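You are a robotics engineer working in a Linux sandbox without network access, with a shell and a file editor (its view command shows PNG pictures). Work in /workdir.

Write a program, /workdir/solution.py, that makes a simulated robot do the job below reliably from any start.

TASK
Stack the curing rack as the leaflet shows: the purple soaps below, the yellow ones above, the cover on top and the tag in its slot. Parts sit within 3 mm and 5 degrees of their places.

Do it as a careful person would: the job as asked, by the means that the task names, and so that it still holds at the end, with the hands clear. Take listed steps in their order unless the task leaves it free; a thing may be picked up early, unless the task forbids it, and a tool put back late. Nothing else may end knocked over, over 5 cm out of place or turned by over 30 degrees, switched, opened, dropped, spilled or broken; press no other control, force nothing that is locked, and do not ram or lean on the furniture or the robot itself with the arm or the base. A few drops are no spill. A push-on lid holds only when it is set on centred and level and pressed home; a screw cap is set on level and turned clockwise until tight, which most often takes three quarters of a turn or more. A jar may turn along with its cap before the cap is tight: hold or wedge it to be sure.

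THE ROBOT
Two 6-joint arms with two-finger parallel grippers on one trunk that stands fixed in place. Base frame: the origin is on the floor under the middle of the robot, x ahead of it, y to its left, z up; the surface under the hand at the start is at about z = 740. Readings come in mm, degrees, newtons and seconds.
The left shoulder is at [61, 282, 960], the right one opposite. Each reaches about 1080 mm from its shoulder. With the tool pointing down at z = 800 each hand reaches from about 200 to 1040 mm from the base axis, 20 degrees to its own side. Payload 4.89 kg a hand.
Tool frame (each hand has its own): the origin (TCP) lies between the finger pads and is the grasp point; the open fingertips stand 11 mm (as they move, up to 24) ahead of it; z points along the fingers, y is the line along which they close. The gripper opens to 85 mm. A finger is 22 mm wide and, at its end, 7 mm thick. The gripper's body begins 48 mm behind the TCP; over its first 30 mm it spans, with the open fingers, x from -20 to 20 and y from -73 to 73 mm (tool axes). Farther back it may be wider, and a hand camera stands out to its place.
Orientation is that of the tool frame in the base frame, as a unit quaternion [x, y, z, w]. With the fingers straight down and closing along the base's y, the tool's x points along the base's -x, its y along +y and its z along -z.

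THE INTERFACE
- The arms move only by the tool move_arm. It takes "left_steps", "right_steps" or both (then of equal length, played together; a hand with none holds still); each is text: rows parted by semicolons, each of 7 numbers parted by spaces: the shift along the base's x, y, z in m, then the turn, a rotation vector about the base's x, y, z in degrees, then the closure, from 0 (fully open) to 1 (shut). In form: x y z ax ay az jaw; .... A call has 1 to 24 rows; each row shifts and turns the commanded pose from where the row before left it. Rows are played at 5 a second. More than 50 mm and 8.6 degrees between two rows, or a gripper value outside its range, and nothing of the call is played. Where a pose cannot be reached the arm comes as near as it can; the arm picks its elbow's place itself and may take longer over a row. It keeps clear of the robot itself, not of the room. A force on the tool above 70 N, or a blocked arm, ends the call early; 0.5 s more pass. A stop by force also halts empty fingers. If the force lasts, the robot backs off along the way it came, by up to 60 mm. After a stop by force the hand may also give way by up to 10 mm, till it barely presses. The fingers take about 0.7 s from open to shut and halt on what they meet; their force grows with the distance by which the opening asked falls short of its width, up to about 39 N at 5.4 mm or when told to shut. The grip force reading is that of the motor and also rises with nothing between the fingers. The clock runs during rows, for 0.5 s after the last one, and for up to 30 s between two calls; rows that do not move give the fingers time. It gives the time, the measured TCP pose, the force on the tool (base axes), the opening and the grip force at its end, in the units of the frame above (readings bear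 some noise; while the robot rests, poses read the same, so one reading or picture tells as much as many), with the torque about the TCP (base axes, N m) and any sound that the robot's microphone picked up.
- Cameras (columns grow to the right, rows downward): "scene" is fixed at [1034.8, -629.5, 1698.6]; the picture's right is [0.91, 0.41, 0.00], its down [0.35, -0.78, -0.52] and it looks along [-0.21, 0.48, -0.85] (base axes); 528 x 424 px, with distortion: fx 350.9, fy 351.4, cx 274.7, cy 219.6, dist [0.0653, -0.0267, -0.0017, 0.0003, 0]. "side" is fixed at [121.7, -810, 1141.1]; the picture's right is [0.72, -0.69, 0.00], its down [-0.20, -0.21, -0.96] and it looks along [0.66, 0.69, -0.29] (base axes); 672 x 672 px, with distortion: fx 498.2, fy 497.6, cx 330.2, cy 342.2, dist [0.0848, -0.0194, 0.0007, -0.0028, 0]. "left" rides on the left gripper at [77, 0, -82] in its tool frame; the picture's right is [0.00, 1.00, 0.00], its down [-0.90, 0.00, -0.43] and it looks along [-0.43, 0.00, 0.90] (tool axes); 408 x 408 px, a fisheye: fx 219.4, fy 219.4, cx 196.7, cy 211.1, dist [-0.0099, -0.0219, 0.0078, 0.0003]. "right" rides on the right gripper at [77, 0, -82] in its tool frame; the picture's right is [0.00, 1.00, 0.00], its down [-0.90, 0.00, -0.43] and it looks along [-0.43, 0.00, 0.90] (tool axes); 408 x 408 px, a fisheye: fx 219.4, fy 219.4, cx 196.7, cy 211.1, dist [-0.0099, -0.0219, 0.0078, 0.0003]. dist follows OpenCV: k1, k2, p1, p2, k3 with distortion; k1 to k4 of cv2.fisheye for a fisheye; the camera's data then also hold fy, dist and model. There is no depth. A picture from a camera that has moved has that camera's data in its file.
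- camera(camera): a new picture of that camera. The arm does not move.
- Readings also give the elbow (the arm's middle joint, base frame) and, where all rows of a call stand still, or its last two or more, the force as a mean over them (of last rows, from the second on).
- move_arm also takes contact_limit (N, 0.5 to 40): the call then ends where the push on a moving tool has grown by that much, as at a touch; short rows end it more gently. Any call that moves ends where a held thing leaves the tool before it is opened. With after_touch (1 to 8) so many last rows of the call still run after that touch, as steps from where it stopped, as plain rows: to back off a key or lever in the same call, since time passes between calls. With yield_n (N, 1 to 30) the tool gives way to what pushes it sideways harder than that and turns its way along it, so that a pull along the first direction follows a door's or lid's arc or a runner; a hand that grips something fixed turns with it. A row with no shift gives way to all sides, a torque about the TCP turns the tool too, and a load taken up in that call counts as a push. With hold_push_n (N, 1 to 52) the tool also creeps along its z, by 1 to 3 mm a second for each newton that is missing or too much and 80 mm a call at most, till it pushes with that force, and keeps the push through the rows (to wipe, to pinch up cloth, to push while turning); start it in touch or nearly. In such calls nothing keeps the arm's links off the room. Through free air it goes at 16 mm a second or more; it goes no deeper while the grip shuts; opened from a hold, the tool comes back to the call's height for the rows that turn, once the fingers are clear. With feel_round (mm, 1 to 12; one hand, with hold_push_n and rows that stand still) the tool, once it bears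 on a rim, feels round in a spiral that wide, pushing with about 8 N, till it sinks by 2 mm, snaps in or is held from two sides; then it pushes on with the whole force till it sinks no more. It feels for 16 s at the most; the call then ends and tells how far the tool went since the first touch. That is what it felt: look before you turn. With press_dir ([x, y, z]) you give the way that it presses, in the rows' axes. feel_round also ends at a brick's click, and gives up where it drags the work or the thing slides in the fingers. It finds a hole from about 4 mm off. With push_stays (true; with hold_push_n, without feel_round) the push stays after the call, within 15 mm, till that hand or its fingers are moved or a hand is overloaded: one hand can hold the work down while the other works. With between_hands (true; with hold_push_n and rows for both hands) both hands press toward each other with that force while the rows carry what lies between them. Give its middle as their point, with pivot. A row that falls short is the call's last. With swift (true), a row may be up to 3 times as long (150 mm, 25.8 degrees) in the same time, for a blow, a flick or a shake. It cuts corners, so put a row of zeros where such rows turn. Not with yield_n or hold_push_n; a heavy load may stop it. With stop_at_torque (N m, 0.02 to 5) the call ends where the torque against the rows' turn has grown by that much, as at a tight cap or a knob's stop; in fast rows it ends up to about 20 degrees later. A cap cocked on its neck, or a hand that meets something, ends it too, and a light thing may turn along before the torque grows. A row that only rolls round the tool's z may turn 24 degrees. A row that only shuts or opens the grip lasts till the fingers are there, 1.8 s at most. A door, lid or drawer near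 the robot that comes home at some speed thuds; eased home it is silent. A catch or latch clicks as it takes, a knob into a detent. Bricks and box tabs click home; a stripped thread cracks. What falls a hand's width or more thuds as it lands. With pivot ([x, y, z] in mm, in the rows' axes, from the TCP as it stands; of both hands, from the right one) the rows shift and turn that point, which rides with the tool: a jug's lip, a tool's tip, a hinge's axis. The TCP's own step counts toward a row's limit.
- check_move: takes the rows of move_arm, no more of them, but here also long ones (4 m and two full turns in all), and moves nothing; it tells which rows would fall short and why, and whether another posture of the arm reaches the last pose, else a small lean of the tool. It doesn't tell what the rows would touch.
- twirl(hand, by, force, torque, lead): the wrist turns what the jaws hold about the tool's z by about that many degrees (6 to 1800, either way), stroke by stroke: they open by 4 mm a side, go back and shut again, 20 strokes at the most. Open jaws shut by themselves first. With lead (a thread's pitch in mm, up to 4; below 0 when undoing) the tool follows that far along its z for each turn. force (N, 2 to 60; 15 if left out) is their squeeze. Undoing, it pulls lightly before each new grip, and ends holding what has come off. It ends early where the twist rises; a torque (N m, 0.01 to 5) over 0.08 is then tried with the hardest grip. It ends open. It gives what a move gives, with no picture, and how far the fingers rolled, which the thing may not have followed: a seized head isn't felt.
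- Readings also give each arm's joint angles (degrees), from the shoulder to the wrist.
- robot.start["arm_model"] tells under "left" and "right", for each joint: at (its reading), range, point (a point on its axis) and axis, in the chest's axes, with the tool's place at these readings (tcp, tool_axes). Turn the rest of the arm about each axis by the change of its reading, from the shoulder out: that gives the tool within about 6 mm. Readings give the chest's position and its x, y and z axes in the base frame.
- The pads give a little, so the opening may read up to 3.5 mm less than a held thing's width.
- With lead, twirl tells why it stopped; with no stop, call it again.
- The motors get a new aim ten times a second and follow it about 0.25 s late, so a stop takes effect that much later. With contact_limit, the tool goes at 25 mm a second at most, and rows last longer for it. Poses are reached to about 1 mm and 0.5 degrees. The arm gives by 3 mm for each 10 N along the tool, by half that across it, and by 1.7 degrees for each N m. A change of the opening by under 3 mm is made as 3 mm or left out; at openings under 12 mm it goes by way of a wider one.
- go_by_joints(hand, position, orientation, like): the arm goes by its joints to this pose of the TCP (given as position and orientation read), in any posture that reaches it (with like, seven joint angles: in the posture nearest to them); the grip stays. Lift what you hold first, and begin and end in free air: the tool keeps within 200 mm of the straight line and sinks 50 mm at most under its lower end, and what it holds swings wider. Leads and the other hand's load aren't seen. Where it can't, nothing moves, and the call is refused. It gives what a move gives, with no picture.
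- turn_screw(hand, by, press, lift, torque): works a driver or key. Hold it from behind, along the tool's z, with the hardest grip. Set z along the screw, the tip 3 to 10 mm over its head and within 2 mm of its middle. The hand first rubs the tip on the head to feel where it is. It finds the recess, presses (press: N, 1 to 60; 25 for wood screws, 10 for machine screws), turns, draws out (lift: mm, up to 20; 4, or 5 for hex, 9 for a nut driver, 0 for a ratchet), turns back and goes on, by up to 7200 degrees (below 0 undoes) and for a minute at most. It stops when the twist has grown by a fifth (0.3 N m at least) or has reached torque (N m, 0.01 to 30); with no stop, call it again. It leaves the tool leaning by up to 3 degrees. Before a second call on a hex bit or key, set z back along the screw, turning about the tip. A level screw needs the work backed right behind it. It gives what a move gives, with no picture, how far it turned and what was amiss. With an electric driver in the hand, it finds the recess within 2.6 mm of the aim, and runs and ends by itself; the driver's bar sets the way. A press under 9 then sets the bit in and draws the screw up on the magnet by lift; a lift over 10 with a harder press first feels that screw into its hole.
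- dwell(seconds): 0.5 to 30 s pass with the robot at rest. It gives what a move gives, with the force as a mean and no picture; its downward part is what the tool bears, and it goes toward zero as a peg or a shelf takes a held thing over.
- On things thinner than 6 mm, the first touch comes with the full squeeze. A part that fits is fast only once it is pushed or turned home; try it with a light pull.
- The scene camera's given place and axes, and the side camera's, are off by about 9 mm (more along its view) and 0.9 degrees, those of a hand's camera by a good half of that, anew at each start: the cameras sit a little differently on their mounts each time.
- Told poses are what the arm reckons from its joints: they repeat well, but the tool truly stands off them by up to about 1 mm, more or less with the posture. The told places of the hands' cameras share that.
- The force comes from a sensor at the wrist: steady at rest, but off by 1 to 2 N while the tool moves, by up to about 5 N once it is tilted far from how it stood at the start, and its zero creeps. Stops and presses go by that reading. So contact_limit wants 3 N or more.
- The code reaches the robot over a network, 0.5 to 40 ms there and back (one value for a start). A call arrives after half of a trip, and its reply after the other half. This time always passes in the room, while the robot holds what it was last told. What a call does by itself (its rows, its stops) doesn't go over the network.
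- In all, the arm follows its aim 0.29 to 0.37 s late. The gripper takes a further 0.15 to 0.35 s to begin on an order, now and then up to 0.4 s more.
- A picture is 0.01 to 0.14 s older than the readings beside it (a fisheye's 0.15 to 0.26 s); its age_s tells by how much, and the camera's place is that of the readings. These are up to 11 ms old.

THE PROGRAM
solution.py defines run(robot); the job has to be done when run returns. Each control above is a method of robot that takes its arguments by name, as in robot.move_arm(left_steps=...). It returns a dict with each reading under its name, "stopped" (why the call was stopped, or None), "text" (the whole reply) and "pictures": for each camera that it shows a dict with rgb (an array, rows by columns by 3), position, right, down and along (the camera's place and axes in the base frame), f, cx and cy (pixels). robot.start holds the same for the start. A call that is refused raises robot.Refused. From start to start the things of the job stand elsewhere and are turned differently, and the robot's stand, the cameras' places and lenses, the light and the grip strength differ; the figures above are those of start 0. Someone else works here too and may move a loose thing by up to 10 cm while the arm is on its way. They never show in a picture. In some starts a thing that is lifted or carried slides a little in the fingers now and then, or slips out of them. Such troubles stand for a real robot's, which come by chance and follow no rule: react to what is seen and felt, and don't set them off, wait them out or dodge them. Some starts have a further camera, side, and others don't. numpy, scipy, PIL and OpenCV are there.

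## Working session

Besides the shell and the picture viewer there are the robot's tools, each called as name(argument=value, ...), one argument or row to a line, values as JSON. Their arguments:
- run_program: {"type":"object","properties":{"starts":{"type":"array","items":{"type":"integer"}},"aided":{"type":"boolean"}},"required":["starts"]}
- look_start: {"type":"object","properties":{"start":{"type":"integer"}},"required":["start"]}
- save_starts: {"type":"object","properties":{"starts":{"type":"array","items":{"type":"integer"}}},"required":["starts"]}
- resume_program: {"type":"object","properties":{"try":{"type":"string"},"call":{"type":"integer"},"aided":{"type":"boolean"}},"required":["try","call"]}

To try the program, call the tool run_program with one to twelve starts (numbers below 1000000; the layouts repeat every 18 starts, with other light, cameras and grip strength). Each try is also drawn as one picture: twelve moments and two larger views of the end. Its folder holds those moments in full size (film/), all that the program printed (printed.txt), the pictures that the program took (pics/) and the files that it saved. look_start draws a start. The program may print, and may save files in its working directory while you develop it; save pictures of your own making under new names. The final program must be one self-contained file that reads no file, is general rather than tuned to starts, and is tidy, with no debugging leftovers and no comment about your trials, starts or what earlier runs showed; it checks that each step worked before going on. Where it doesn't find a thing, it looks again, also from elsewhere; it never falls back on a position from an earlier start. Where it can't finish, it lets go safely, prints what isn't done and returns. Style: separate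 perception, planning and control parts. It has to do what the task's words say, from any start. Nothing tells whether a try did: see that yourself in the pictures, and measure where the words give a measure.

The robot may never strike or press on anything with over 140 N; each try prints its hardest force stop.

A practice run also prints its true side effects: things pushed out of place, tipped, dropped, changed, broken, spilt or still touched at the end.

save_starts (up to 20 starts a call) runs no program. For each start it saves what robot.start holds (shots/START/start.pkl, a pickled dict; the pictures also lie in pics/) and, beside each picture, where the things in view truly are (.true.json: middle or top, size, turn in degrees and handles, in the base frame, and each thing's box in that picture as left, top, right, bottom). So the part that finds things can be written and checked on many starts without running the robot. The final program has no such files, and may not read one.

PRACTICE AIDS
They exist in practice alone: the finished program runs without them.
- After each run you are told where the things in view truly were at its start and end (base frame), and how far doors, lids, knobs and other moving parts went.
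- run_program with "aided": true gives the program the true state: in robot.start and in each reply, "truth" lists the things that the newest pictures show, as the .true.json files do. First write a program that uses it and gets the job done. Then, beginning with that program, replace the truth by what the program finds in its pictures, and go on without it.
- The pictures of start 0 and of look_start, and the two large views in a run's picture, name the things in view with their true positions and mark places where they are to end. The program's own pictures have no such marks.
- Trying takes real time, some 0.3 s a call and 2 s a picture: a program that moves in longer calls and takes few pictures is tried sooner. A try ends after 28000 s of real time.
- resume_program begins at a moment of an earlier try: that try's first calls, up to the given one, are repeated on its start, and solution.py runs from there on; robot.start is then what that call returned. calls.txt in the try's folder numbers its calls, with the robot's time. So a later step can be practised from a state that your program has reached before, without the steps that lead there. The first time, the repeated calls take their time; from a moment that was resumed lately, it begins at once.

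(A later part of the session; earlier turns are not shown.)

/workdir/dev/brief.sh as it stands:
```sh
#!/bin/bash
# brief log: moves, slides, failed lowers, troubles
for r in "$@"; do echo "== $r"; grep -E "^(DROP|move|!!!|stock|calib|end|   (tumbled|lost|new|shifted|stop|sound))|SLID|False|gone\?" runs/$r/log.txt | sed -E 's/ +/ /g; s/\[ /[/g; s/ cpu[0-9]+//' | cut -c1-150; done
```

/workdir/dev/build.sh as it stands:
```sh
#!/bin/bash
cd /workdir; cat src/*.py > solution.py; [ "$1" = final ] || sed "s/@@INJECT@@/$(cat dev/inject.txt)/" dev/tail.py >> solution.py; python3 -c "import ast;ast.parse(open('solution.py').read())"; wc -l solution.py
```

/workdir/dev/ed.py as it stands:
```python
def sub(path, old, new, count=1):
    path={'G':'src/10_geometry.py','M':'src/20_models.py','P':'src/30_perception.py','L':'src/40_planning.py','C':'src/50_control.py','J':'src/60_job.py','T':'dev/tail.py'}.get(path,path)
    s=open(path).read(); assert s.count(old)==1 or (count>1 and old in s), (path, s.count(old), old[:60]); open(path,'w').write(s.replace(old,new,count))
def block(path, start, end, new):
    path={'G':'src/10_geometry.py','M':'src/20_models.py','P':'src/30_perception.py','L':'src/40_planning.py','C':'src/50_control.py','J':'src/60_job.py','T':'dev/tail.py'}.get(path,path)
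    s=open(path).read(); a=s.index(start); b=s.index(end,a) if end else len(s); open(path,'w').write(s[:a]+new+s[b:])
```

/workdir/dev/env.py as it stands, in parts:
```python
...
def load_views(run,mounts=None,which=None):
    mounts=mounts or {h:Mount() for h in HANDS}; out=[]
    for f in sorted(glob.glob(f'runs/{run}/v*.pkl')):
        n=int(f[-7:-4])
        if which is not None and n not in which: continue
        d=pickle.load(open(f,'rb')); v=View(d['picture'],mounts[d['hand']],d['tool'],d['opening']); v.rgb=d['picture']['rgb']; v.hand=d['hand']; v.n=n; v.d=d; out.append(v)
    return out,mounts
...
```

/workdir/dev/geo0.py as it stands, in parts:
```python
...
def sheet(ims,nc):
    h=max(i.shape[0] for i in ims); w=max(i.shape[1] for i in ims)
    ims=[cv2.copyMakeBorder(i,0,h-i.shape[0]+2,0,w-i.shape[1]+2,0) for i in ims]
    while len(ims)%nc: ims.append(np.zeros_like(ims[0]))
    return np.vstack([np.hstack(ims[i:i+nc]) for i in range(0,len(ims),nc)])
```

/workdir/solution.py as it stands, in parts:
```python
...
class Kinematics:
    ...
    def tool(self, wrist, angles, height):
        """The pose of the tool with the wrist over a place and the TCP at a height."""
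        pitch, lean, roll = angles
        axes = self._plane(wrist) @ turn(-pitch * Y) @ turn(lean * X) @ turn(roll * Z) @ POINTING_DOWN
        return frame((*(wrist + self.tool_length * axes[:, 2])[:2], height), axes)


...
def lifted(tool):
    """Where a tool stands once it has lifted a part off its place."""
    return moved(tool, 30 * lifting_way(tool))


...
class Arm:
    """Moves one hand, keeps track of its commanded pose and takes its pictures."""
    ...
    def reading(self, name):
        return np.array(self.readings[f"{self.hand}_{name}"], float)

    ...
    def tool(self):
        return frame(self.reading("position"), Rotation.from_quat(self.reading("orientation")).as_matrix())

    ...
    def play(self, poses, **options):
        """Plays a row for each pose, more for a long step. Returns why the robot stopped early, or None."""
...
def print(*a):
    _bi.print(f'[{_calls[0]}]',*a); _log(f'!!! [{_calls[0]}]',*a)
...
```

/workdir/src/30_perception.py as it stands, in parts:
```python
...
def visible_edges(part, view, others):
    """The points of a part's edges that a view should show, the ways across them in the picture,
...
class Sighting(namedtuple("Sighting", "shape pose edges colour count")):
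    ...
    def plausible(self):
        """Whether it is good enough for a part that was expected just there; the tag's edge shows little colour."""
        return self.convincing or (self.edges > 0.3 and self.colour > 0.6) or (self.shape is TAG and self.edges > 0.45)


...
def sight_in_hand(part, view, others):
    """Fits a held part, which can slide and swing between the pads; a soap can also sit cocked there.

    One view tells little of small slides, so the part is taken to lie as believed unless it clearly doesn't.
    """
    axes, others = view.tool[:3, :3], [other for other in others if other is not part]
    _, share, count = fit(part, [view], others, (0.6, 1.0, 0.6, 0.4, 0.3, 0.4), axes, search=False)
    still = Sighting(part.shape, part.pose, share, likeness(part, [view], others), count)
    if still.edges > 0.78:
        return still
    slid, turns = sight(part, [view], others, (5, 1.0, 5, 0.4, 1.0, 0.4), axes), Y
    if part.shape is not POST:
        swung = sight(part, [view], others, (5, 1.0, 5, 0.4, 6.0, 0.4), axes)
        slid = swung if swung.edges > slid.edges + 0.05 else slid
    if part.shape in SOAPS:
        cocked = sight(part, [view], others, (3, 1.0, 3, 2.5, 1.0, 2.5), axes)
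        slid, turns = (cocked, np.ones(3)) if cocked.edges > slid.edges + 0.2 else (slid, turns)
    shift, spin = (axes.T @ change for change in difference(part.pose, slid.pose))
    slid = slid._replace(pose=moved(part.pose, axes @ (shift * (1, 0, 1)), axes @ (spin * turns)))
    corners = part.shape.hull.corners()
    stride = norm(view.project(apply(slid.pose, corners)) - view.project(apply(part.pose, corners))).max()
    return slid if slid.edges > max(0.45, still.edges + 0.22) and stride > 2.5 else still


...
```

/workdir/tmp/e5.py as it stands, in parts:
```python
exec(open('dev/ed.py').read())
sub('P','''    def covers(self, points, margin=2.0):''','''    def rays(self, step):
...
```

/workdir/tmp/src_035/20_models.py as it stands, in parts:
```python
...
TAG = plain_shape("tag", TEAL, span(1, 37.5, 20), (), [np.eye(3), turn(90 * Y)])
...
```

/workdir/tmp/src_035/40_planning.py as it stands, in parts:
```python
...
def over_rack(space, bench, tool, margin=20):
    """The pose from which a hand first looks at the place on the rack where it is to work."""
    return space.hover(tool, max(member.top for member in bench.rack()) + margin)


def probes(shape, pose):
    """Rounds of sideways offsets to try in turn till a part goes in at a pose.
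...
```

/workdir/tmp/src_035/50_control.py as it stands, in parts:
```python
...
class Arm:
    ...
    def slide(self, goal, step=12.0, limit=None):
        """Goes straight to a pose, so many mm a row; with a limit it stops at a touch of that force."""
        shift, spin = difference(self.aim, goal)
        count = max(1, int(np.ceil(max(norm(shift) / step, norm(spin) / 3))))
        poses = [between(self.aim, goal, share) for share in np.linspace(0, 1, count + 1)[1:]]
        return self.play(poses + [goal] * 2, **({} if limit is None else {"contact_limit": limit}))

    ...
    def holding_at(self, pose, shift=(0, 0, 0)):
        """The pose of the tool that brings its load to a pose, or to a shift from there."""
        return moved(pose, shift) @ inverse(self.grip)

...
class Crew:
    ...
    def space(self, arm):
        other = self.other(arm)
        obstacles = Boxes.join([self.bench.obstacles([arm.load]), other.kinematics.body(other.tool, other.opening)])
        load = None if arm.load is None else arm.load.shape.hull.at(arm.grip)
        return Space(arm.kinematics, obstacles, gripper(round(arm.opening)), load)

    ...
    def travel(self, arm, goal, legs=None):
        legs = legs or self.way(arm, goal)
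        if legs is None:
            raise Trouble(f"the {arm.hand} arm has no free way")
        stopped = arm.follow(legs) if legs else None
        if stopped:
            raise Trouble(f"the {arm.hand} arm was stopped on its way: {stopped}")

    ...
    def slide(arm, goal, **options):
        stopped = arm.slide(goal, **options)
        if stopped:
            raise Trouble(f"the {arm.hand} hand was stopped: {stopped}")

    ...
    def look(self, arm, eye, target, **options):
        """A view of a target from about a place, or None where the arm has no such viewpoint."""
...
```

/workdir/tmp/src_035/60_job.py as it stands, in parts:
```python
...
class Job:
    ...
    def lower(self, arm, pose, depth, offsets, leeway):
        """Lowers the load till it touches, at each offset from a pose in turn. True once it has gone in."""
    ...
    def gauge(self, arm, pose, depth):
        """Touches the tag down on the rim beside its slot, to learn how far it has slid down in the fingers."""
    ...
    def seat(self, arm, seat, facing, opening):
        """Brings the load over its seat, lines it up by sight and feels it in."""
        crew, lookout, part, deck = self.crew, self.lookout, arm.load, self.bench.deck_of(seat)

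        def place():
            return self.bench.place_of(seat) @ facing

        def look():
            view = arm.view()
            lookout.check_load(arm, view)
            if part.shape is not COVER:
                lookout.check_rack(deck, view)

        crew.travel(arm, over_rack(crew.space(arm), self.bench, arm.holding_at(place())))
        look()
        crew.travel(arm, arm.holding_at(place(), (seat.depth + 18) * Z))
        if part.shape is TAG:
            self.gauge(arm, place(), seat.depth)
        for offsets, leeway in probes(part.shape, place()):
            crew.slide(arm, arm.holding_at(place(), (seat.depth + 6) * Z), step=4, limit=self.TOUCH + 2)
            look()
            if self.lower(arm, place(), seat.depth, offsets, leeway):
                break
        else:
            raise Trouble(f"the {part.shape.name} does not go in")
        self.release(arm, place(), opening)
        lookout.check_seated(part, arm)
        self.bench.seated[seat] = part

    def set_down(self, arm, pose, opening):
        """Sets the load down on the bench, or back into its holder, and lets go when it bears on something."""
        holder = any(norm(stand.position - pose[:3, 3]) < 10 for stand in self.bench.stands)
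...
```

```bash
cd /workdir && python3 - <<'E'
exec(open('dev/ed.py').read())
sub('P','''        return self.convincing or (self.edges > 0.3 and self.colour > 0.6) or (self.shape is TAG and self.edges > 0.45)
''','''        coloured = self.colour > 0.35 or self.shape is TAG
        return self.convincing or (self.edges > 0.3 and self.colour > 0.6) or (self.edges > 0.45 and coloured)
''')
sub('P','''    One view tells little of small slides, so the part is taken to lie as believed unless it clearly doesn't.
''','''    One view tells little of small slides, and nothing sure of a part that is half hidden by others,
    so the part is taken to lie as believed unless it clearly doesn't.
''')
sub('P','''    if still.edges > 0.78:
        return still
''','''    if still.edges > 0.78 or count < 0.75 * len(visible_edges(part, view, [])[0]):
        return still
''')
sub('J','''        crew.travel(arm, over_rack(crew.space(arm), self.bench, arm.holding_at(place())))
        look()
        crew.travel(arm, arm.holding_at(place(), (seat.depth + 18) * Z))
        if part.shape is TAG:
            self.gauge(arm, place(), seat.depth)
        for offsets, leeway in probes(part.shape, place()):
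            crew.slide(arm, arm.holding_at(place(), (seat.depth + 6) * Z), step=4, limit=self.TOUCH + 2)
            look()
            if self.lower(arm, place(), seat.depth, offsets, leeway):
                break
        else:
''','''        for offsets, leeway in probes(part.shape, place()):
            crew.travel(arm, over_rack(crew.space(arm), self.bench, arm.holding_at(place())))
            look()
            crew.travel(arm, arm.holding_at(place(), (seat.depth + 18) * Z))
            if part.shape is TAG:
                self.gauge(arm, place(), seat.depth)
            crew.slide(arm, arm.holding_at(place(), (seat.depth + 6) * Z), step=4, limit=self.TOUCH + 2)
            look()
            if self.lower(arm, place(), seat.depth, offsets, leeway):
                break
            crew.slide(arm, arm.holding_at(place(), (seat.depth + 18) * Z), step=4)
        else:
''')
E
dev/build.sh; rm -rf tmp/src_037; cp -r src tmp/src_037; timeout 300 python3 dev/sim.py 030_start56 029_start50; for s in 210 215; do grep -A8 'slipped' runs/036_start$s/log.txt | grep -v review | sed -E 's/ +/ /g' | cut -c1-140; done
```

```text
2440 solution.py
030_start56 ok 20 83s 
029_start50 ok 20 130s 
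!!! [430] Trouble: the post slipped out of the fingers.
 hand left [ 459.9 285.4 1029.7] [ 0. -0. -1.] [-0. 1. -0.] 28.4 None
 hand right [ 710.4 -216.2 963.6] [-0.01 0.01 -1. ] [-0.39 0.92 0.01] 0.0 post
stock [466] v110-123 lacking {} stands 9
 new post [ 695. -233. 795.] [-0. -0. 1.]
move [466] t1560 post [ 695. -233. 795.] upper post 1 right 20.0 [-0. -0. -1.] [ 0. 0. -1.] cpu6
 v124 post: e0.93 c0.97 n131 [ 0.25 -0.61 -0.03] [-0.02 0. 0. ]
 v125 post: e0.86 c0.98 n135 [ 0.1 0.06 -0.04] [-0.01 -0.01 0. ]
!!! [570] Trouble: the post slipped out of the fingers.
 hand left [721.3 119.2 980.5] [-0.01 0.01 -1. ] [0.27 0.96 0. ] 0.0 post
 hand right [ 480.9 -431. 1030.1] [ 0. 0. -1.] [0.34 0.94 0. ] 28.4 None
stock [598] v136-147 lacking {} stands 9
 new post [733. 107. 759.] [-1. -0. 0.]
move [598] t2128 post [ 630. -326. 795.] upper post 2 right 20.0 [-0. 0. -1.] [ 0. 0. -1.] cpu4
 v148 post: e0.93 c0.96 n131 [ 0.33 0.02 -0.05] [ 0. -0.04 -0. ]
 v149 post: e0.89 c0.97 n135 [-0.02 -0.19 -0.07] [-0. -0.04 -0. ]
```

run_program(
  starts=[212,215,207,211,218,219,220,221],
)

```text
start 212: the program ran to its end; ended at 1452 s after 568 calls; force stops 0; side effects: none; picture: runs/037_start212/film.png
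truly, at the start (base frame, mm): curing rack base middle [761.0, -17.0, 766.0], turned -90.0 degrees; fresh lavender soap middle [725.0, 163.0, 778.0], turned -87.0 degrees; rack post middle [637.0, 79.0, 795.0], turned -90.0 degrees; fresh lavender soap middle [725.0, 223.0, 778.0], turned -92.0 degrees; rack post middle [637.0, 134.0, 795.0], turned -90.0 degrees; fresh lavender soap middle [725.0, 283.0, 778.0], turned -89.0 degrees; rack post middle [637.0, 189.0, 795.0], turned -90.0 degrees; fresh lavender soap middle [726.0, 343.0, 778.0], turned -93.0 degrees; rack post middle [637.0, 244.0, 795.0], turned -90.0 degrees; fresh lemongrass soap middle [689.0, -454.0, 761.0], turned -90.0 degrees; rack post middle [636.0, -111.0, 795.0], turned -90.0 degrees; fresh lemongrass soap middle [718.0, -204.0, 762.0], turned -177.0 degrees; rack post middle [636.0, -166.0, 795.0], turned -90.0 degrees; fresh lemongrass soap middle [723.0, -317.0, 778.0], turned -89.0 degrees; rack post middle [636.0, -221.0, 795.0], turned -90.0 degrees; fresh lemongrass soap middle [627.0, -356.0, 762.0], turned 156.0 degrees
truly, at the end (base frame, mm): curing rack base middle [761.0, -17.0, 766.0], turned -90.0 degrees; fresh lavender soap middle [761.0, 56.0, 800.0], turned -90.0 degrees; rack post middle [708.0, 101.0, 818.0], turned -90.0 degrees; fresh lavender soap middle [761.0, -41.0, 800.0], turned -90.0 degrees; rack post middle [816.0, 101.0, 818.0], turned -75.0 degrees; fresh lavender soap middle [761.0, 8.0, 800.0], turned -91.0 degrees; rack post middle [707.0, 101.0, 912.0], turned -105.0 degrees; fresh lavender soap middle [760.0, -90.0, 800.0], turned -90.0 degrees; rack post middle [815.0, 101.0, 912.0], turned -105.0 degrees; fresh lemongrass soap middle [761.0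, 7.0, 894.0], turned -90.0 degrees; rack post middle [707.0, -135.0, 818.0], turned -90.0 degrees; fresh lemongrass soap middle [761.0, -42.0, 894.0], turned -90.0 degrees; rack post middle [815.0, -135.0, 818.0], turned -105.0 degrees; fresh lemongrass soap middle [761.0, -89.0, 894.0], turned -90.0 degrees; rack post middle [707.0, -135.0, 912.0], turned -106.0 degrees; fresh lemongrass soap middle [762.0, 56.0, 894.0], turned -91.0 degrees
[61] Trouble: the tag is not where it was.
[568] The rack is stacked.

start 215: the program ran to its end; ended at 1533 s after 569 calls; force stops 0; side effects: none; picture: runs/037_start215/film.png
truly, at the start (base frame, mm): curing rack base middle [754.0, -65.0, 766.0], turned -90.0 degrees; fresh lavender soap middle [581.0, 49.0, 760.0], turned -180.0 degrees; rack post middle [630.0, 30.0, 795.0], turned -90.0 degrees; fresh lavender soap middle [618.0, 304.0, 762.0], turned -177.0 degrees; rack post middle [630.0, 85.0, 795.0], turned -90.0 degrees; fresh lavender soap middle [718.0, 235.0, 778.0], turned -89.0 degrees; rack post middle [630.0, 140.0, 795.0], turned -90.0 degrees; fresh lavender soap middle [706.0, 330.0, 762.0], turned 122.0 degrees; rack post middle [630.0, 195.0, 795.0], turned -90.0 degrees; fresh lemongrass soap middle [736.0, -500.0, 761.0], turned -90.0 degrees; rack post middle [630.0, -160.0, 795.0], turned -90.0 degrees; fresh lemongrass soap middle [718.0, -305.0, 778.0], turned -92.0 degrees; rack post middle [630.0, -215.0, 795.0], turned -90.0 degrees; fresh lemongrass soap middle [726.0, -362.0, 762.0], turned -176.0 degrees; rack post middle [630.0, -270.0, 795.0], turned -90.0 degrees; fresh lemongrass soap middle [619.0, -421.0, 762.0], turned 177.0 degrees
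truly, at the end (base frame, mm): curing rack base middle [754.0, -65.0, 766.0], turned -90.0 degrees; fresh lavender soap middle [755.0, -41.0, 800.0], turned -89.0 degrees; rack post middle [701.0, 53.0, 818.0], turned -90.0 degrees; fresh lavender soap middle [755.0, -89.0, 800.0], turned 90.0 degrees; rack post middle [810.0, 53.0, 818.0], turned -75.0 degrees; fresh lavender soap middle [755.0, 8.0, 800.0], turned -90.0 degrees; rack post middle [701.0, 53.0, 912.0], turned -90.0 degrees; fresh lavender soap middle [755.0, -137.0, 800.0], turned 90.0 degrees; rack post middle [809.0, 53.0, 912.0], turned -91.0 degrees; fresh lemongrass soap middle [755.0, 7.0, 894.0], turned -90.0 degrees; rack post middle [700.0, -183.0, 818.0], turned -105.0 degrees; fresh lemongrass soap middle [754.0, -137.0, 894.0], turned -90.0 degrees; rack post middle [809.0, -183.0, 818.0], turned -105.0 degrees; fresh lemongrass soap middle [754.0, -90.0, 894.0], turned -90.0 degrees; rack post middle [700.0, -183.0, 912.0], turned -106.0 degrees; fresh lemongrass soap middle [754.0, -42.0, 894.0], turned -90.0 degrees
[477] Trouble: the post slipped out of the fingers.
[569] The rack is stacked.

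start 207: the program ran to its end; ended at 1556 s after 585 calls; force stops 0; side effects: none; picture: runs/037_start207/film.png
truly, at the start (base frame, mm): curing rack base middle [838.0, -28.0, 766.0], turned -90.0 degrees; fresh lavender soap middle [781.0, 260.0, 762.0], turned 176.0 degrees; rack post middle [714.0, 68.0, 795.0], turned -90.0 degrees; fresh lavender soap middle [753.0, 412.0, 760.0], turned 90.0 degrees; rack post middle [714.0, 123.0, 795.0], turned -90.0 degrees; fresh lavender soap middle [822.0, 405.0, 762.0], turned 90.0 degrees; rack post middle [715.0, 178.0, 795.0], turned -90.0 degrees; fresh lavender soap middle [804.0, 332.0, 778.0], turned -93.0 degrees; rack post middle [715.0, 233.0, 795.0], turned -90.0 degrees; fresh lemongrass soap middle [800.0, -208.0, 778.0], turned -87.0 degrees; rack post middle [713.0, -122.0, 795.0], turned -90.0 degrees; fresh lemongrass soap middle [800.0, -268.0, 778.0], turned -92.0 degrees; rack post middle [712.0, -177.0, 795.0], turned -90.0 degrees; fresh lemongrass soap middle [745.0, -446.0, 762.0], turned -95.0 degrees; rack post middle [712.0, -232.0, 795.0], turned -90.0 degrees; fresh lemongrass soap middle [728.0, -358.0, 762.0], turned 176.0 degrees
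truly, at the end (base frame, mm): curing rack base middle [838.0, -28.0, 766.0], turned -90.0 degrees; fresh lavender soap middle [838.0, -53.0, 800.0], turned 90.0 degrees; rack post middle [785.0, 90.0, 818.0], turned -76.0 degrees; fresh lavender soap middle [839.0, -4.0, 800.0], turned 90.0 degrees; rack post middle [893.0, 90.0, 818.0], turned -121.0 degrees; fresh lavender soap middle [838.0, -100.0, 800.0], turned -91.0 degrees; rack post middle [786.0, 90.0, 912.0], turned -76.0 degrees; fresh lavender soap middle [839.0, 45.0, 800.0], turned -91.0 degrees; rack post middle [894.0, 89.0, 912.0], turned -106.0 degrees; fresh lemongrass soap middle [839.0, -53.0, 894.0], turned -90.0 degrees; rack post middle [783.0, -146.0, 818.0], turned -106.0 degrees; fresh lemongrass soap middle [838.0, -100.0, 894.0], turned -90.0 degrees; rack post middle [892.0, -147.0, 818.0], turned -61.0 degrees; fresh lemongrass soap middle [839.0, 44.0, 894.0], turned -90.0 degrees; rack post middle [784.0, -146.0, 912.0], turned -106.0 degrees; fresh lemongrass soap middle [838.0, -4.0, 894.0], turned -90.0 degrees
[142] Trouble: no purple soap can be brought to its place.
[585] The rack is stacked.

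start 211: the program ran to its end; ended at 1433 s after 542 calls; force stops 0; side effects: none; picture: runs/037_start211/film.png
truly, at the start (base frame, mm): curing rack base middle [809.0, 33.0, 766.0], turned -89.0 degrees; fresh lavender soap middle [654.0, 385.0, 762.0], turned -178.0 degrees; rack post middle [682.0, 125.0, 795.0], turned -89.0 degrees; fresh lavender soap middle [753.0, 211.0, 762.0], turned 172.0 degrees; rack post middle [681.0, 180.0, 795.0], turned -89.0 degrees; fresh lavender soap middle [763.0, 362.0, 762.0], turned 172.0 degrees; rack post middle [680.0, 235.0, 795.0], turned -89.0 degrees; fresh lavender soap middle [763.0, 461.0, 762.0], turned 91.0 degrees; rack post middle [678.0, 290.0, 795.0], turned -89.0 degrees; fresh lemongrass soap middle [777.0, -148.0, 778.0], turned -86.0 degrees; rack post middle [687.0, -65.0, 795.0], turned -89.0 degrees; fresh lemongrass soap middle [643.0, -257.0, 760.0], turned -179.0 degrees; rack post middle [688.0, -120.0, 795.0], turned -89.0 degrees; fresh lemongrass soap middle [773.0, -248.0, 762.0], turned 172.0 degrees; rack post middle [690.0, -175.0, 795.0], turned -89.0 degrees; fresh lemongrass soap middle [795.0, -362.0, 762.0], turned -76.0 degrees
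truly, at the end (base frame, mm): curing rack base middle [809.0, 33.0, 766.0], turned -89.0 degrees; fresh lavender soap middle [810.0, 57.0, 800.0], turned 91.0 degrees; rack post middle [753.0, 150.0, 818.0], turned -74.0 degrees; fresh lavender soap middle [808.0, 105.0, 800.0], turned 91.0 degrees; rack post middle [861.0, 152.0, 818.0], turned -74.0 degrees; fresh lavender soap middle [811.0, -39.0, 800.0], turned -88.0 degrees; rack post middle [753.0, 149.0, 912.0], turned -74.0 degrees; fresh lavender soap middle [810.0, 9.0, 800.0], turned 92.0 degrees; rack post middle [861.0, 152.0, 912.0], turned -104.0 degrees; fresh lemongrass soap middle [812.0, -39.0, 894.0], turned -89.0 degrees; rack post middle [759.0, -86.0, 818.0], turned -89.0 degrees; fresh lemongrass soap middle [809.0, 56.0, 894.0], turned -89.0 degrees; rack post middle [866.0, -84.0, 818.0], turned -61.0 degrees; fresh lemongrass soap middle [811.0, 10.0, 894.0], turned -89.0 degrees; rack post middle [759.0, -87.0, 912.0], turned -107.0 degrees; fresh lemongrass soap middle [807.0, 105.0, 894.0], turned -89.0 degrees
[542] The rack is stacked.

start 218: the program ran to its end; ended at 2181 s after 801 calls; force stops 0; side effects: wj rack post00 is still touched; picture: runs/037_start218/film.png
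truly, at the start (base frame, mm): curing rack base middle [588.0, 474.0, 766.0], turned -45.0 degrees; fresh lavender soap middle [436.0, 576.0, 778.0], turned -42.0 degrees; rack post middle [433.0, 454.0, 795.0], turned -45.0 degrees; fresh lavender soap middle [242.0, 603.0, 762.0], turned -174.0 degrees; rack post middle [395.0, 493.0, 795.0], turned -45.0 degrees; fresh lavender soap middle [411.0, 654.0, 762.0], turned -139.0 degrees; rack post middle [356.0, 532.0, 795.0], turned -45.0 degrees; fresh lavender soap middle [309.0, 762.0, 762.0], turned 156.0 degrees; rack post middle [317.0, 571.0, 795.0], turned -45.0 degrees; fresh lemongrass soap middle [689.0, 320.0, 778.0], turned -42.0 degrees; rack post middle [567.0, 319.0, 795.0], turned -45.0 degrees; fresh lemongrass soap middle [732.0, 278.0, 778.0], turned -47.0 degrees; rack post middle [606.0, 280.0, 795.0], turned -45.0 degrees; fresh lemongrass soap middle [701.0, 117.0, 761.0], turned -135.0 degrees; rack post middle [645.0, 241.0, 795.0], turned -45.0 degrees; fresh lemongrass soap middle [839.0, 221.0, 762.0], turned -139.0 degrees
truly, at the end (base frame, mm): curing rack base middle [589.0, 471.0, 766.0], turned -43.0 degrees; fresh lavender soap middle [537.0, 521.0, 800.0], turned -43.0 degrees; rack post middle [16.0, 116.0, 150.0], turned -68.0 degrees; fresh lavender soap middle [643.0, 423.0, 800.0], turned -43.0 degrees; rack post middle [466.0, 511.0, 818.0], turned -27.0 degrees; fresh lavender soap middle [573.0, 488.0, 800.0], turned -43.0 degrees; rack post middle [539.0, 591.0, 818.0], turned -45.0 degrees; fresh lavender soap middle [607.0, 456.0, 800.0], turned -43.0 degrees; rack post middle [713.0, 432.0, 818.0], turned -71.0 degrees; fresh lemongrass soap middle [607.0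, 455.0, 894.0], turned -43.0 degrees; rack post middle [707.0, 366.0, 759.0], turned -63.0 degrees; fresh lemongrass soap middle [642.0, 423.0, 894.0], turned -42.0 degrees; rack post middle [659.0, 403.0, 789.0], turned -43.0 degrees; fresh lemongrass soap middle [571.0, 487.0, 894.0], turned 138.0 degrees; rack post middle [552.0, 645.0, 772.0], turned -10.0 degrees; fresh lemongrass soap middle [535.0, 520.0, 894.0], turned 138.0 degrees
[265] Trouble: the base is not where it was.
[525] Trouble: no post can be brought to its place.
[579] Trouble: no post can be brought to its place.
[634] Trouble: no post can be brought to its place.
[689] Trouble: no post can be brought to its place.
[744] Trouble: no post can be brought to its place.
[799] Trouble: no post can be brought to its place.
[801] Not done: upper post 1, upper post 2, upper post 3, upper post 4, cover.

start 219: the program ran to its end; ended at 1469 s after 571 calls; force stops 0; side effects: none; picture: runs/037_start219/film.png
truly, at the start (base frame, mm): curing rack base middle [854.0, -65.0, 766.0], turned -90.0 degrees; fresh lavender soap middle [794.0, 105.0, 762.0], turned 179.0 degrees; rack post middle [730.0, 30.0, 795.0], turned -90.0 degrees; fresh lavender soap middle [818.0, 175.0, 778.0], turned -92.0 degrees; rack post middle [730.0, 85.0, 795.0], turned -90.0 degrees; fresh lavender soap middle [818.0, 235.0, 778.0], turned -89.0 degrees; rack post middle [730.0, 140.0, 795.0], turned -90.0 degrees; fresh lavender soap middle [833.0, 373.0, 761.0], turned 90.0 degrees; rack post middle [730.0, 195.0, 795.0], turned -90.0 degrees; fresh lemongrass soap middle [818.0, -245.0, 778.0], turned -87.0 degrees; rack post middle [730.0, -160.0, 795.0], turned -90.0 degrees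; fresh lemongrass soap middle [691.0, -427.0, 762.0], turned -178.0 degrees; rack post middle [730.0, -215.0, 795.0], turned -90.0 degrees; fresh lemongrass soap middle [830.0, -330.0, 762.0], turned 179.0 degrees; rack post middle [730.0, -270.0, 795.0], turned -90.0 degrees; fresh lemongrass soap middle [834.0, -460.0, 762.0], turned -91.0 degrees
truly, at the end (base frame, mm): curing rack base middle [854.0, -65.0, 766.0], turned -90.0 degrees; fresh lavender soap middle [855.0, -90.0, 800.0], turned 90.0 degrees; rack post middle [801.0, 54.0, 818.0], turned -74.0 degrees; fresh lavender soap middle [855.0, 7.0, 800.0], turned -90.0 degrees; rack post middle [909.0, 53.0, 818.0], turned -120.0 degrees; fresh lavender soap middle [855.0, -40.0, 800.0], turned -90.0 degrees; rack post middle [801.0, 54.0, 912.0], turned -75.0 degrees; fresh lavender soap middle [855.0, -136.0, 800.0], turned 90.0 degrees; rack post middle [909.0, 53.0, 912.0], turned -90.0 degrees; fresh lemongrass soap middle [854.0, -137.0, 894.0], turned -90.0 degrees; rack post middle [801.0, -183.0, 818.0], turned -105.0 degrees; fresh lemongrass soap middle [856.0, 6.0, 894.0], turned -90.0 degrees; rack post middle [909.0, -183.0, 818.0], turned -75.0 degrees; fresh lemongrass soap middle [855.0, -89.0, 894.0], turned -90.0 degrees; rack post middle [801.0, -183.0, 912.0], turned -105.0 degrees; fresh lemongrass soap middle [855.0, -40.0, 894.0], turned -90.0 degrees
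[294] Trouble: the tray slipped out of the fingers.
[571] The rack is stacked.

start 220: the program ran to its end; ended at 1342 s after 513 calls; force stops 0; side effects: none; picture: runs/037_start220/film.png
truly, at the start (base frame, mm): curing rack base middle [738.0, -21.0, 766.0], turned -82.0 degrees; fresh lavender soap middle [594.0, 353.0, 762.0], turned 177.0 degrees; rack post middle [630.0, 80.0, 795.0], turned -90.0 degrees; fresh lavender soap middle [718.0, 225.0, 778.0], turned -92.0 degrees; rack post middle [630.0, 135.0, 795.0], turned -90.0 degrees; fresh lavender soap middle [718.0, 285.0, 778.0], turned -89.0 degrees; rack post middle [630.0, 190.0, 795.0], turned -90.0 degrees; fresh lavender soap middle [718.0, 345.0, 778.0], turned -93.0 degrees; rack post middle [630.0, 245.0, 795.0], turned -90.0 degrees; fresh lemongrass soap middle [718.0, -195.0, 778.0], turned -87.0 degrees; rack post middle [630.0, -110.0, 795.0], turned -90.0 degrees; fresh lemongrass soap middle [719.0, -242.0, 762.0], turned 170.0 degrees; rack post middle [630.0, -165.0, 795.0], turned -90.0 degrees; fresh lemongrass soap middle [718.0, -315.0, 778.0], turned -89.0 degrees; rack post middle [630.0, -220.0, 795.0], turned -90.0 degrees; fresh lemongrass soap middle [667.0, -407.0, 762.0], turned -72.0 degrees
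truly, at the end (base frame, mm): curing rack base middle [738.0, -21.0, 766.0], turned -82.0 degrees; fresh lavender soap middle [750.0, -93.0, 800.0], turned 98.0 degrees; rack post middle [668.0, 88.0, 818.0], turned -97.0 degrees; fresh lavender soap middle [729.0, 51.0, 800.0], turned -82.0 degrees; rack post middle [776.0, 103.0, 818.0], turned -67.0 degrees; fresh lavender soap middle [743.0, -45.0, 800.0], turned -81.0 degrees; rack post middle [669.0, 88.0, 912.0], turned -112.0 degrees; fresh lavender soap middle [735.0, 3.0, 800.0], turned -81.0 degrees; rack post middle [776.0, 103.0, 912.0], turned -97.0 degrees; fresh lemongrass soap middle [743.0, -46.0, 894.0], turned -82.0 degrees; rack post middle [809.0, -131.0, 818.0], turned -97.0 degrees; fresh lemongrass soap middle [736.0, 2.0, 894.0], turned -82.0 degrees; rack post middle [702.0, -145.0, 818.0], turned -97.0 degrees; fresh lemongrass soap middle [749.0, -93.0, 894.0], turned -82.0 degrees; rack post middle [703.0, -145.0, 912.0], turned -112.0 degrees; fresh lemongrass soap middle [729.0, 50.0, 894.0], turned -82.0 degrees
[513] The rack is stacked.

start 221: the program ran to its end; ended at 1616 s after 606 calls; force stops 0; side effects: none; picture: runs/037_start221/film.png
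truly, at the start (base frame, mm): curing rack base middle [854.0, -65.0, 766.0], turned -90.0 degrees; fresh lavender soap middle [707.0, 301.0, 762.0], turned -168.0 degrees; rack post middle [730.0, 30.0, 795.0], turned -90.0 degrees; fresh lavender soap middle [851.0, 139.0, 762.0], turned -179.0 degrees; rack post middle [730.0, 85.0, 795.0], turned -90.0 degrees; fresh lavender soap middle [805.0, 245.0, 762.0], turned -179.0 degrees; rack post middle [730.0, 140.0, 795.0], turned -90.0 degrees; fresh lavender soap middle [832.0, 333.0, 762.0], turned 73.0 degrees; rack post middle [730.0, 195.0, 795.0], turned -90.0 degrees; fresh lemongrass soap middle [725.0, -417.0, 762.0], turned -179.0 degrees; rack post middle [730.0, -160.0, 795.0], turned -90.0 degrees; fresh lemongrass soap middle [815.0, -267.0, 762.0], turned -179.0 degrees; rack post middle [730.0, -215.0, 795.0], turned -90.0 degrees; fresh lemongrass soap middle [794.0, -377.0, 762.0], turned -179.0 degrees; rack post middle [730.0, -270.0, 795.0], turned -90.0 degrees; fresh lemongrass soap middle [821.0, -463.0, 762.0], turned -179.0 degrees
truly, at the end (base frame, mm): curing rack base middle [854.0, -65.0, 766.0], turned -90.0 degrees; fresh lavender soap middle [855.0, -41.0, 800.0], turned 89.0 degrees; rack post middle [801.0, 54.0, 818.0], turned -75.0 degrees; fresh lavender soap middle [856.0, -89.0, 800.0], turned 90.0 degrees; rack post middle [909.0, 54.0, 818.0], turned -120.0 degrees; fresh lavender soap middle [856.0, 7.0, 800.0], turned 90.0 degrees; rack post middle [801.0, 53.0, 912.0], turned -75.0 degrees; fresh lavender soap middle [855.0, -136.0, 800.0], turned -90.0 degrees; rack post middle [909.0, 53.0, 912.0], turned -91.0 degrees; fresh lemongrass soap middle [855.0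, -137.0, 894.0], turned -90.0 degrees; rack post middle [801.0, -183.0, 818.0], turned -91.0 degrees; fresh lemongrass soap middle [855.0, 8.0, 894.0], turned -90.0 degrees; rack post middle [909.0, -183.0, 818.0], turned -76.0 degrees; fresh lemongrass soap middle [854.0, -88.0, 894.0], turned -90.0 degrees; rack post middle [801.0, -183.0, 912.0], turned -76.0 degrees; fresh lemongrass soap middle [855.0, -41.0, 894.0], turned -90.0 degrees
[606] The rack is stacked.
```

```bash
cd /workdir && f(){ grep -v review | sed -E 's/ +/ /g; s/\[ /[/g' | cut -c1-135; }; grep -B16 -A28 'base is not where' runs/037_start218/log.txt | f; echo ......; dev/brief.sh 037_start218 | sed -n '/\[3[0-9][0-9]\]/,$p' | head -24; echo; grep -B3 -A4 'tag is not where' runs/037_start212/log.txt | f; echo; grep -B6 -A7 'can be brought' runs/037_start207/log.txt | f
```

```text
 v64 hand post: e0.87 c0.92 n86 
 v64 base: e0.88 c0.83 n340 [0.17 0.13 0.01] [-0. -0. 0.13]
 lower [0. 0. 0.] True at [-0.13 -0.45 0.74] [0.3 0.3 0.4] w 20.1
 v65 post: e0.92 c0.97 n135 [0.26 -0.01 -0.38] [0.02 0.1 0. ]
 v66 base: e0.86 c0.89 n377 [-0.39 -0.22 -0.01] [0. 0. -0.33]
 v66 base: e0.86 c0.88 n372 [0.01 -0. -0.01] [0. 0. -0.01]
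move [248] t921 tray [451. 795. 749.] tray left 25.5 [0. -0. -1.] [-0. 0. -1.] cpu1
 v67 base: e0.83 c0.62 n419 [0.1 0.35 0.05] [-0. -0. 0.22]
 v68 tray: e0.82 c0.94 n773 [-0.28 0.59 -0.09] [-0.01 0.01 -0.2 ]
 v69 tray: e0.78 c0.94 n657 [0.12 -0.16 -0.02] [-0.02 0.02 -0.05]
 sound [261] heard: thud
 v70 tray: e0.85 c0.88 n512 [-1.93 0.12 0.04] [0.01 -0.31 0.14]
 v70 tray: e0.85 c0.88 n512 [-1.87 0.13 0.02] [-0. -0.39 0.13]
 v70 hand tray: e0.64 c0.86 n509 
 v70 base: e0.34 c0.58 n166 [-0.07 -0.96 -0.01] [0. -0. 0.06]
!!! [265] Trouble: the base is not where it was.
 hand left [561.1 446.8 911.2] [-0.01 0. -1. ] [0.71 0.7 -0. ] 25.7 tray
 hand right [556.4 -458.2 1030.4] [0. 0. -1.] [0.34 0.94 0. ] 85.2 None
 v71 tray: e0.79 c0.94 n512 [-1.8 0.14 0.22] [0.01 -0.27 0.15]
 v71 tray: e0.81 c0.94 n512 [-1.79 0.14 0.16] [0. -0.36 0.15]
 v71 hand tray: e0.63 c0.90 n509 
 gone? v78 tag [548. 427. 785.] n658 l0.10
 gone? v78 post [639. 352. 818.] n880 l-0.02
 gone? v79 post [465. 512. 818.] n515 l0.02
 gone? v78 post [712. 431. 818.] n1026 l0.05
 gone? v76 post [539. 591. 818.] n1095 l-0.02
 tumbled post (array([552., 644., 773.]), array([0.81, 0.43, 0.4 ])) cpu12
 tumbled post (array([658., 402., 787.]), array([0.7 , 0.72, -0.02])) cpu9
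 tumbled post None cpu3
stock [305] v72-85 lacking {'post': 1} stands 9
 shifted purple soap [538. 525. 799.] [-2. -4.9 0.5]
 shifted purple soap [571. 491. 799.] [-0.4 -3.3 0.5]
 shifted post [394. 493. 796.] [-2.6 -5.7 -1. ]
 lost post [467. 520. 817.]
 lost post [633. 352. 817.]
 lost post [710. 428. 817.]
 lost post [544. 596. 817.]
 shifted post [317. 570. 795.] [-2.6 -5.4 0. ]
 shifted post [355. 531. 797.] [-3.1 -5.3 -2. ]
 shifted tag [545. 432. 784.] [2.4 -4.5 0.5]
 new post [706. 368. 759.] [-1. 0. -0.]
 new post [552. 644. 773.] [0.81 0.43 0.4 ]
 new post [658. 402. 787.] [0.7 0.72 -0.02]
......
stock [305] v72-85 lacking {'post': 1} stands 9
 shifted purple soap [538. 525. 799.] [-2. -4.9 0.5]
 shifted purple soap [571. 491. 799.] [-0.4 -3.3 0.5]
 shifted post [394. 493. 796.] [-2.6 -5.7 -1. ]
 lost post [467. 520. 817.]
 lost post [633. 352. 817.]
 lost post [710. 428. 817.]
 lost post [544. 596. 817.]
 shifted post [317. 570. 795.] [-2.6 -5.4 0. ]
 shifted post [355. 531. 797.] [-3.1 -5.3 -2. ]
 shifted tag [545. 432. 784.] [2.4 -4.5 0.5]
 new post [706. 368. 759.] [-1. 0. -0.]
 new post [552. 644. 773.] [0.81 0.43 0.4 ]
 new post [658. 402. 787.] [0.7 0.72 -0.02]
 gone? v78 tag [548. 427. 785.] n658 l0.39
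 tumbled post None
stock [329] v86-85 lacking {'post': 1} stands 9
move [329] t1325 post [682. 199. 795.] lower post 4 left 20.0 [-0. -0. -1.] [-0. 0. -1.]
move [349] t1421 post [391. 487. 795.] lower post 3 left 20.0 [-0.25 -0.07 -0.97] [-0.22 -0.14 -0.97]
move [369] t1489 post [352. 526. 795.] lower post 1 left 20.0 [-0.43 -0.25 -0.87] [-0.42 -0.27 -0.87]
move [389] t1556 post [314. 565. 797.] lower post 2 left 20.0 [-0.36 -0.35 -0.87] [-0.48 -0.15 -0.87]
move [413] t1631 tray [450. 797. 749.] tray left 25.5 [0.36 -0.35 -0.87] [-0.37 0.34 -0.87]
move [439] t1736 yellow soap [730. 276. 778.] yellow soap 4 left 26.0 [-0. -0. -1.] [-0. 0. -1.]
move [461] t1806 yellow soap [688. 318. 778.] yellow soap 3 left 80.0 [-0.19 0.18 -0.97] [-0.19 0.18 -0.97]

stock [57] v0-23 lacking {} stands 9
move [57] t413 tag [629. -16. 767.] tag left 2.0 [-0.1 0.02 -1. ] [-0. -0. -1.] cpu1
 v24 tag: e0.26 c0.81 n87 [1.61 -0.02 -0. ] [0. 0. 0.26]
!!! [61] Trouble: the tag is not where it was.
 hand left [631.2 -16.9 849.6] [-0.1 0.02 -1. ] [1. -0.02 -0.1 ] 85.3 None
 hand right [482.4 -430.7 1030.3] [0. -0. -1.] [0.34 0.94 -0. ] 85.3 None
stock [93] v25-38 lacking {} stands 9

 v38 purple soap: e0.96 c0.93 n134 [-0.13 0.18 -0.31] [-0.03 -0. -0.25]
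 v39 hand purple soap: e0.92 c0.75 n111 
 v39 base: e0.81 c0.88 n660 [-0.09 -0.17 0.03] [-0. -0. 0.04]
 v40 hand purple soap: e0.72 c0.74 n64 
 lower [0. 0. 0.] True at [-0.34 -0.4 0.49] [0.3 -0.2 -0.4] w 80.1
 v41 purple soap: e0.78 c0.76 n181 [-0.2 -0.84 0.07] [-0.86 0.04 -0.12]
!!! [142] Trouble: no purple soap can be brought to its place.
 hand left [837.8 -38.8 874.1] [-0.01 -0.7 -0.71] [1. -0.01 0. ] 85.1 None
 hand right [482.3 -430.6 1029.9] [-0. 0. -1.] [0.34 0.94 0. ] 85.1 None
 gone? v48 tag [778. -27. 785.] n777 l0.08
stock [173] v42-55 lacking {} stands 9
move [173] t811 purple soap [822. 404. 761.] None left 58.0 [-0.05 0.05 -1. ] [-0.26 -0. -0.97] cpu11
 v56 purple soap: e0.90 c0.93 n134 [-0.05 0.31 0.07] [0. 0. -0.14]
```

```bash
cd /workdir && sed -n '256,265p' runs/037_start218/calls.txt | cut -c1-330; cat > dev/t64.py <<'E'
exec(open('dev/env.py').read())
V,_=load_views('037_start218',which=[67,68,69,70,74,78])
cv2.imwrite('tmp/a.png',g.sheet([np.clip(v.rgb[...,::-1]*1.2,0,255).astype(np.uint8) for v in V],3))
E
python3 dev/t64.py
```

```text
256 648.7 s move_arm
257 651.8 s move_arm
258 651.8 s camera
259 654.6 s move_arm
260 656.7 s move_arm
261 659.0 s move_arm
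262 664.5 s move_arm
263 670.0 s move_arm
264 672.7 s move_arm
265 672.7 s camera
```

View /workdir/tmp/a.png

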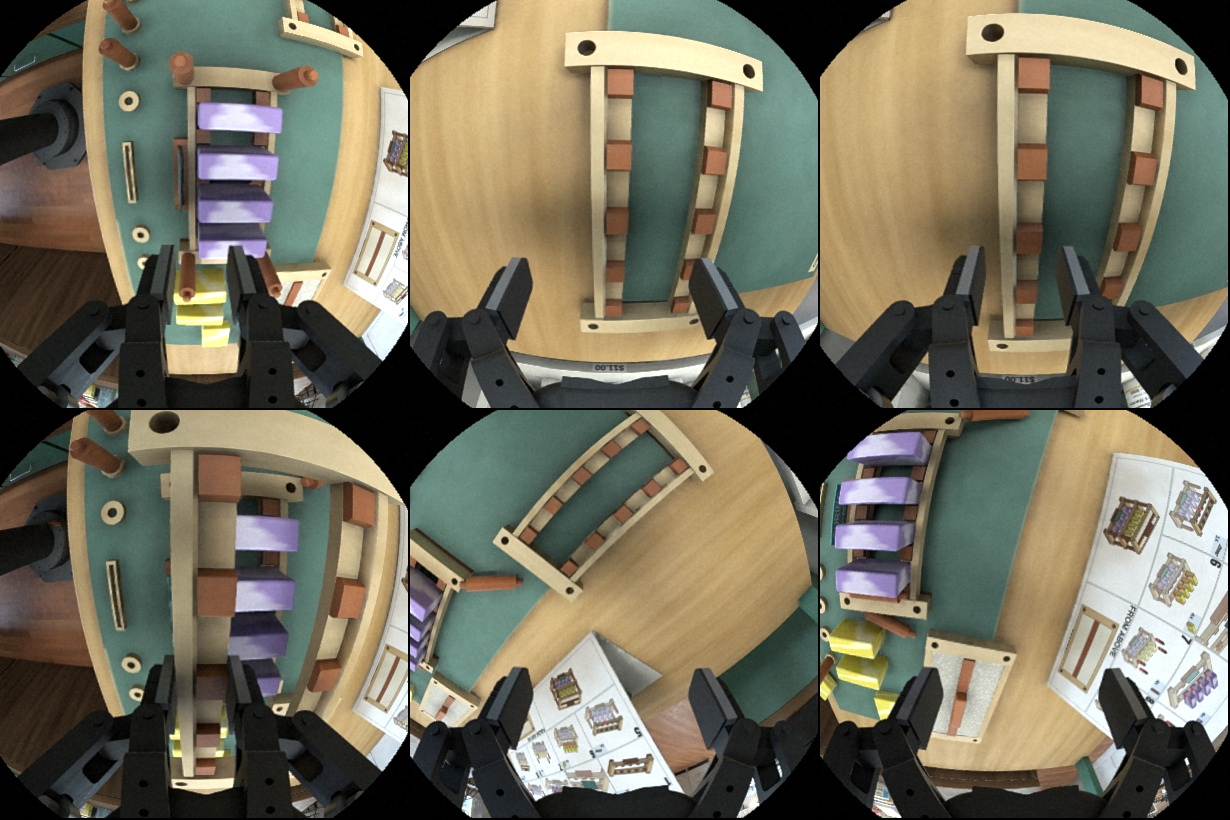

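```bash
cd /workdir && cat > dev/e8.py <<'E'

def run(robot):
    arm=Arm(robot,'left'); top=arm.tool.copy(); arm.closure=1.0 if arm.opening<30 else arm.closure
    def heard(tag):
        t=arm.readings['text']
        if 'heard' in t: print(tag,t[t.index('heard'):][:40]); return True
    print('start',arm.tool[:3,3],arm.opening,arm.reading('ft_force'),arm.reading('ft_torque'),arm.reading('grasp_force'))
    low=arm.tool.copy()
    arm.slide(lifted(arm.aim),step=5); heard('first lift'); print(arm.reading('ft_force'),arm.reading('ft_torque'),arm.opening)
    arm.play([arm.aim]*5); heard('after')
E
cat src/*.py dev/e8.py > solution.py
```

```text
(no output)
```

resume_program(
  try="037_start218",
  call=260,
)

```text
start 218: the program ran to its end; ended at 661 s after 2 calls; force stops 0; side effects: wj rack deck is still touched; wj rack post00 is still touched; picture: runs/038_start218/film.png
truly, at the start (base frame, mm): curing rack base middle [588.0, 474.0, 766.0], turned -45.0 degrees; fresh lavender soap middle [436.0, 576.0, 778.0], turned -42.0 degrees; rack post middle [433.0, 454.0, 795.0], turned -45.0 degrees; fresh lavender soap middle [242.0, 603.0, 762.0], turned -174.0 degrees; rack post middle [395.0, 493.0, 795.0], turned -45.0 degrees; fresh lavender soap middle [411.0, 654.0, 762.0], turned -139.0 degrees; rack post middle [356.0, 532.0, 795.0], turned -45.0 degrees; fresh lavender soap middle [309.0, 762.0, 762.0], turned 156.0 degrees; rack post middle [317.0, 571.0, 795.0], turned -45.0 degrees; fresh lemongrass soap middle [689.0, 320.0, 778.0], turned -42.0 degrees; rack post middle [567.0, 319.0, 795.0], turned -45.0 degrees; fresh lemongrass soap middle [732.0, 278.0, 778.0], turned -47.0 degrees; rack post middle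 [606.0, 280.0, 795.0], turned -45.0 degrees; fresh lemongrass soap middle [701.0, 117.0, 761.0], turned -135.0 degrees; rack post middle [645.0, 241.0, 795.0], turned -45.0 degrees; fresh lemongrass soap middle [839.0, 221.0, 762.0], turned -139.0 degrees
truly, at the end (base frame, mm): curing rack base middle [589.0, 471.0, 766.0], turned -43.0 degrees; fresh lavender soap middle [537.0, 521.0, 800.0], turned -43.0 degrees; rack post middle [16.0, 116.0, 150.0], turned -68.0 degrees; fresh lavender soap middle [643.0, 423.0, 800.0], turned -43.0 degrees; rack post middle [392.0, 487.0, 795.0], turned -45.0 degrees; fresh lavender soap middle [573.0, 488.0, 800.0], turned -43.0 degrees; rack post middle [353.0, 525.0, 795.0], turned -48.0 degrees; fresh lavender soap middle [607.0, 456.0, 800.0], turned -43.0 degrees; rack post middle [314.0, 565.0, 795.0], turned -44.0 degrees; fresh lemongrass soap middle [688.0, 318.0, 778.0], turned -42.0 degrees; rack post middle [706.0, 367.0, 759.0], turned -63.0 degrees; fresh lemongrass soap middle [731.0, 275.0, 778.0], turned -47.0 degrees; rack post middle [659.0, 403.0, 789.0], turned -43.0 degrees; fresh lemongrass soap middle [701.0, 113.0, 760.0], turned -135.0 degrees; rack post middle [552.0, 644.0, 772.0], turned -11.0 degrees; fresh lemongrass soap middle [839.0, 220.0, 762.0], turned -73.0 degrees
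start [477.9 823.5 776.6] 25.7 [0.6 1.4 0.3] [-0.18  0.16 -0.01] 26.0
first lift heard: thud
[-0.7  0.  -2.1] [ 0.01 -0.16 -0.02] 25.7
```

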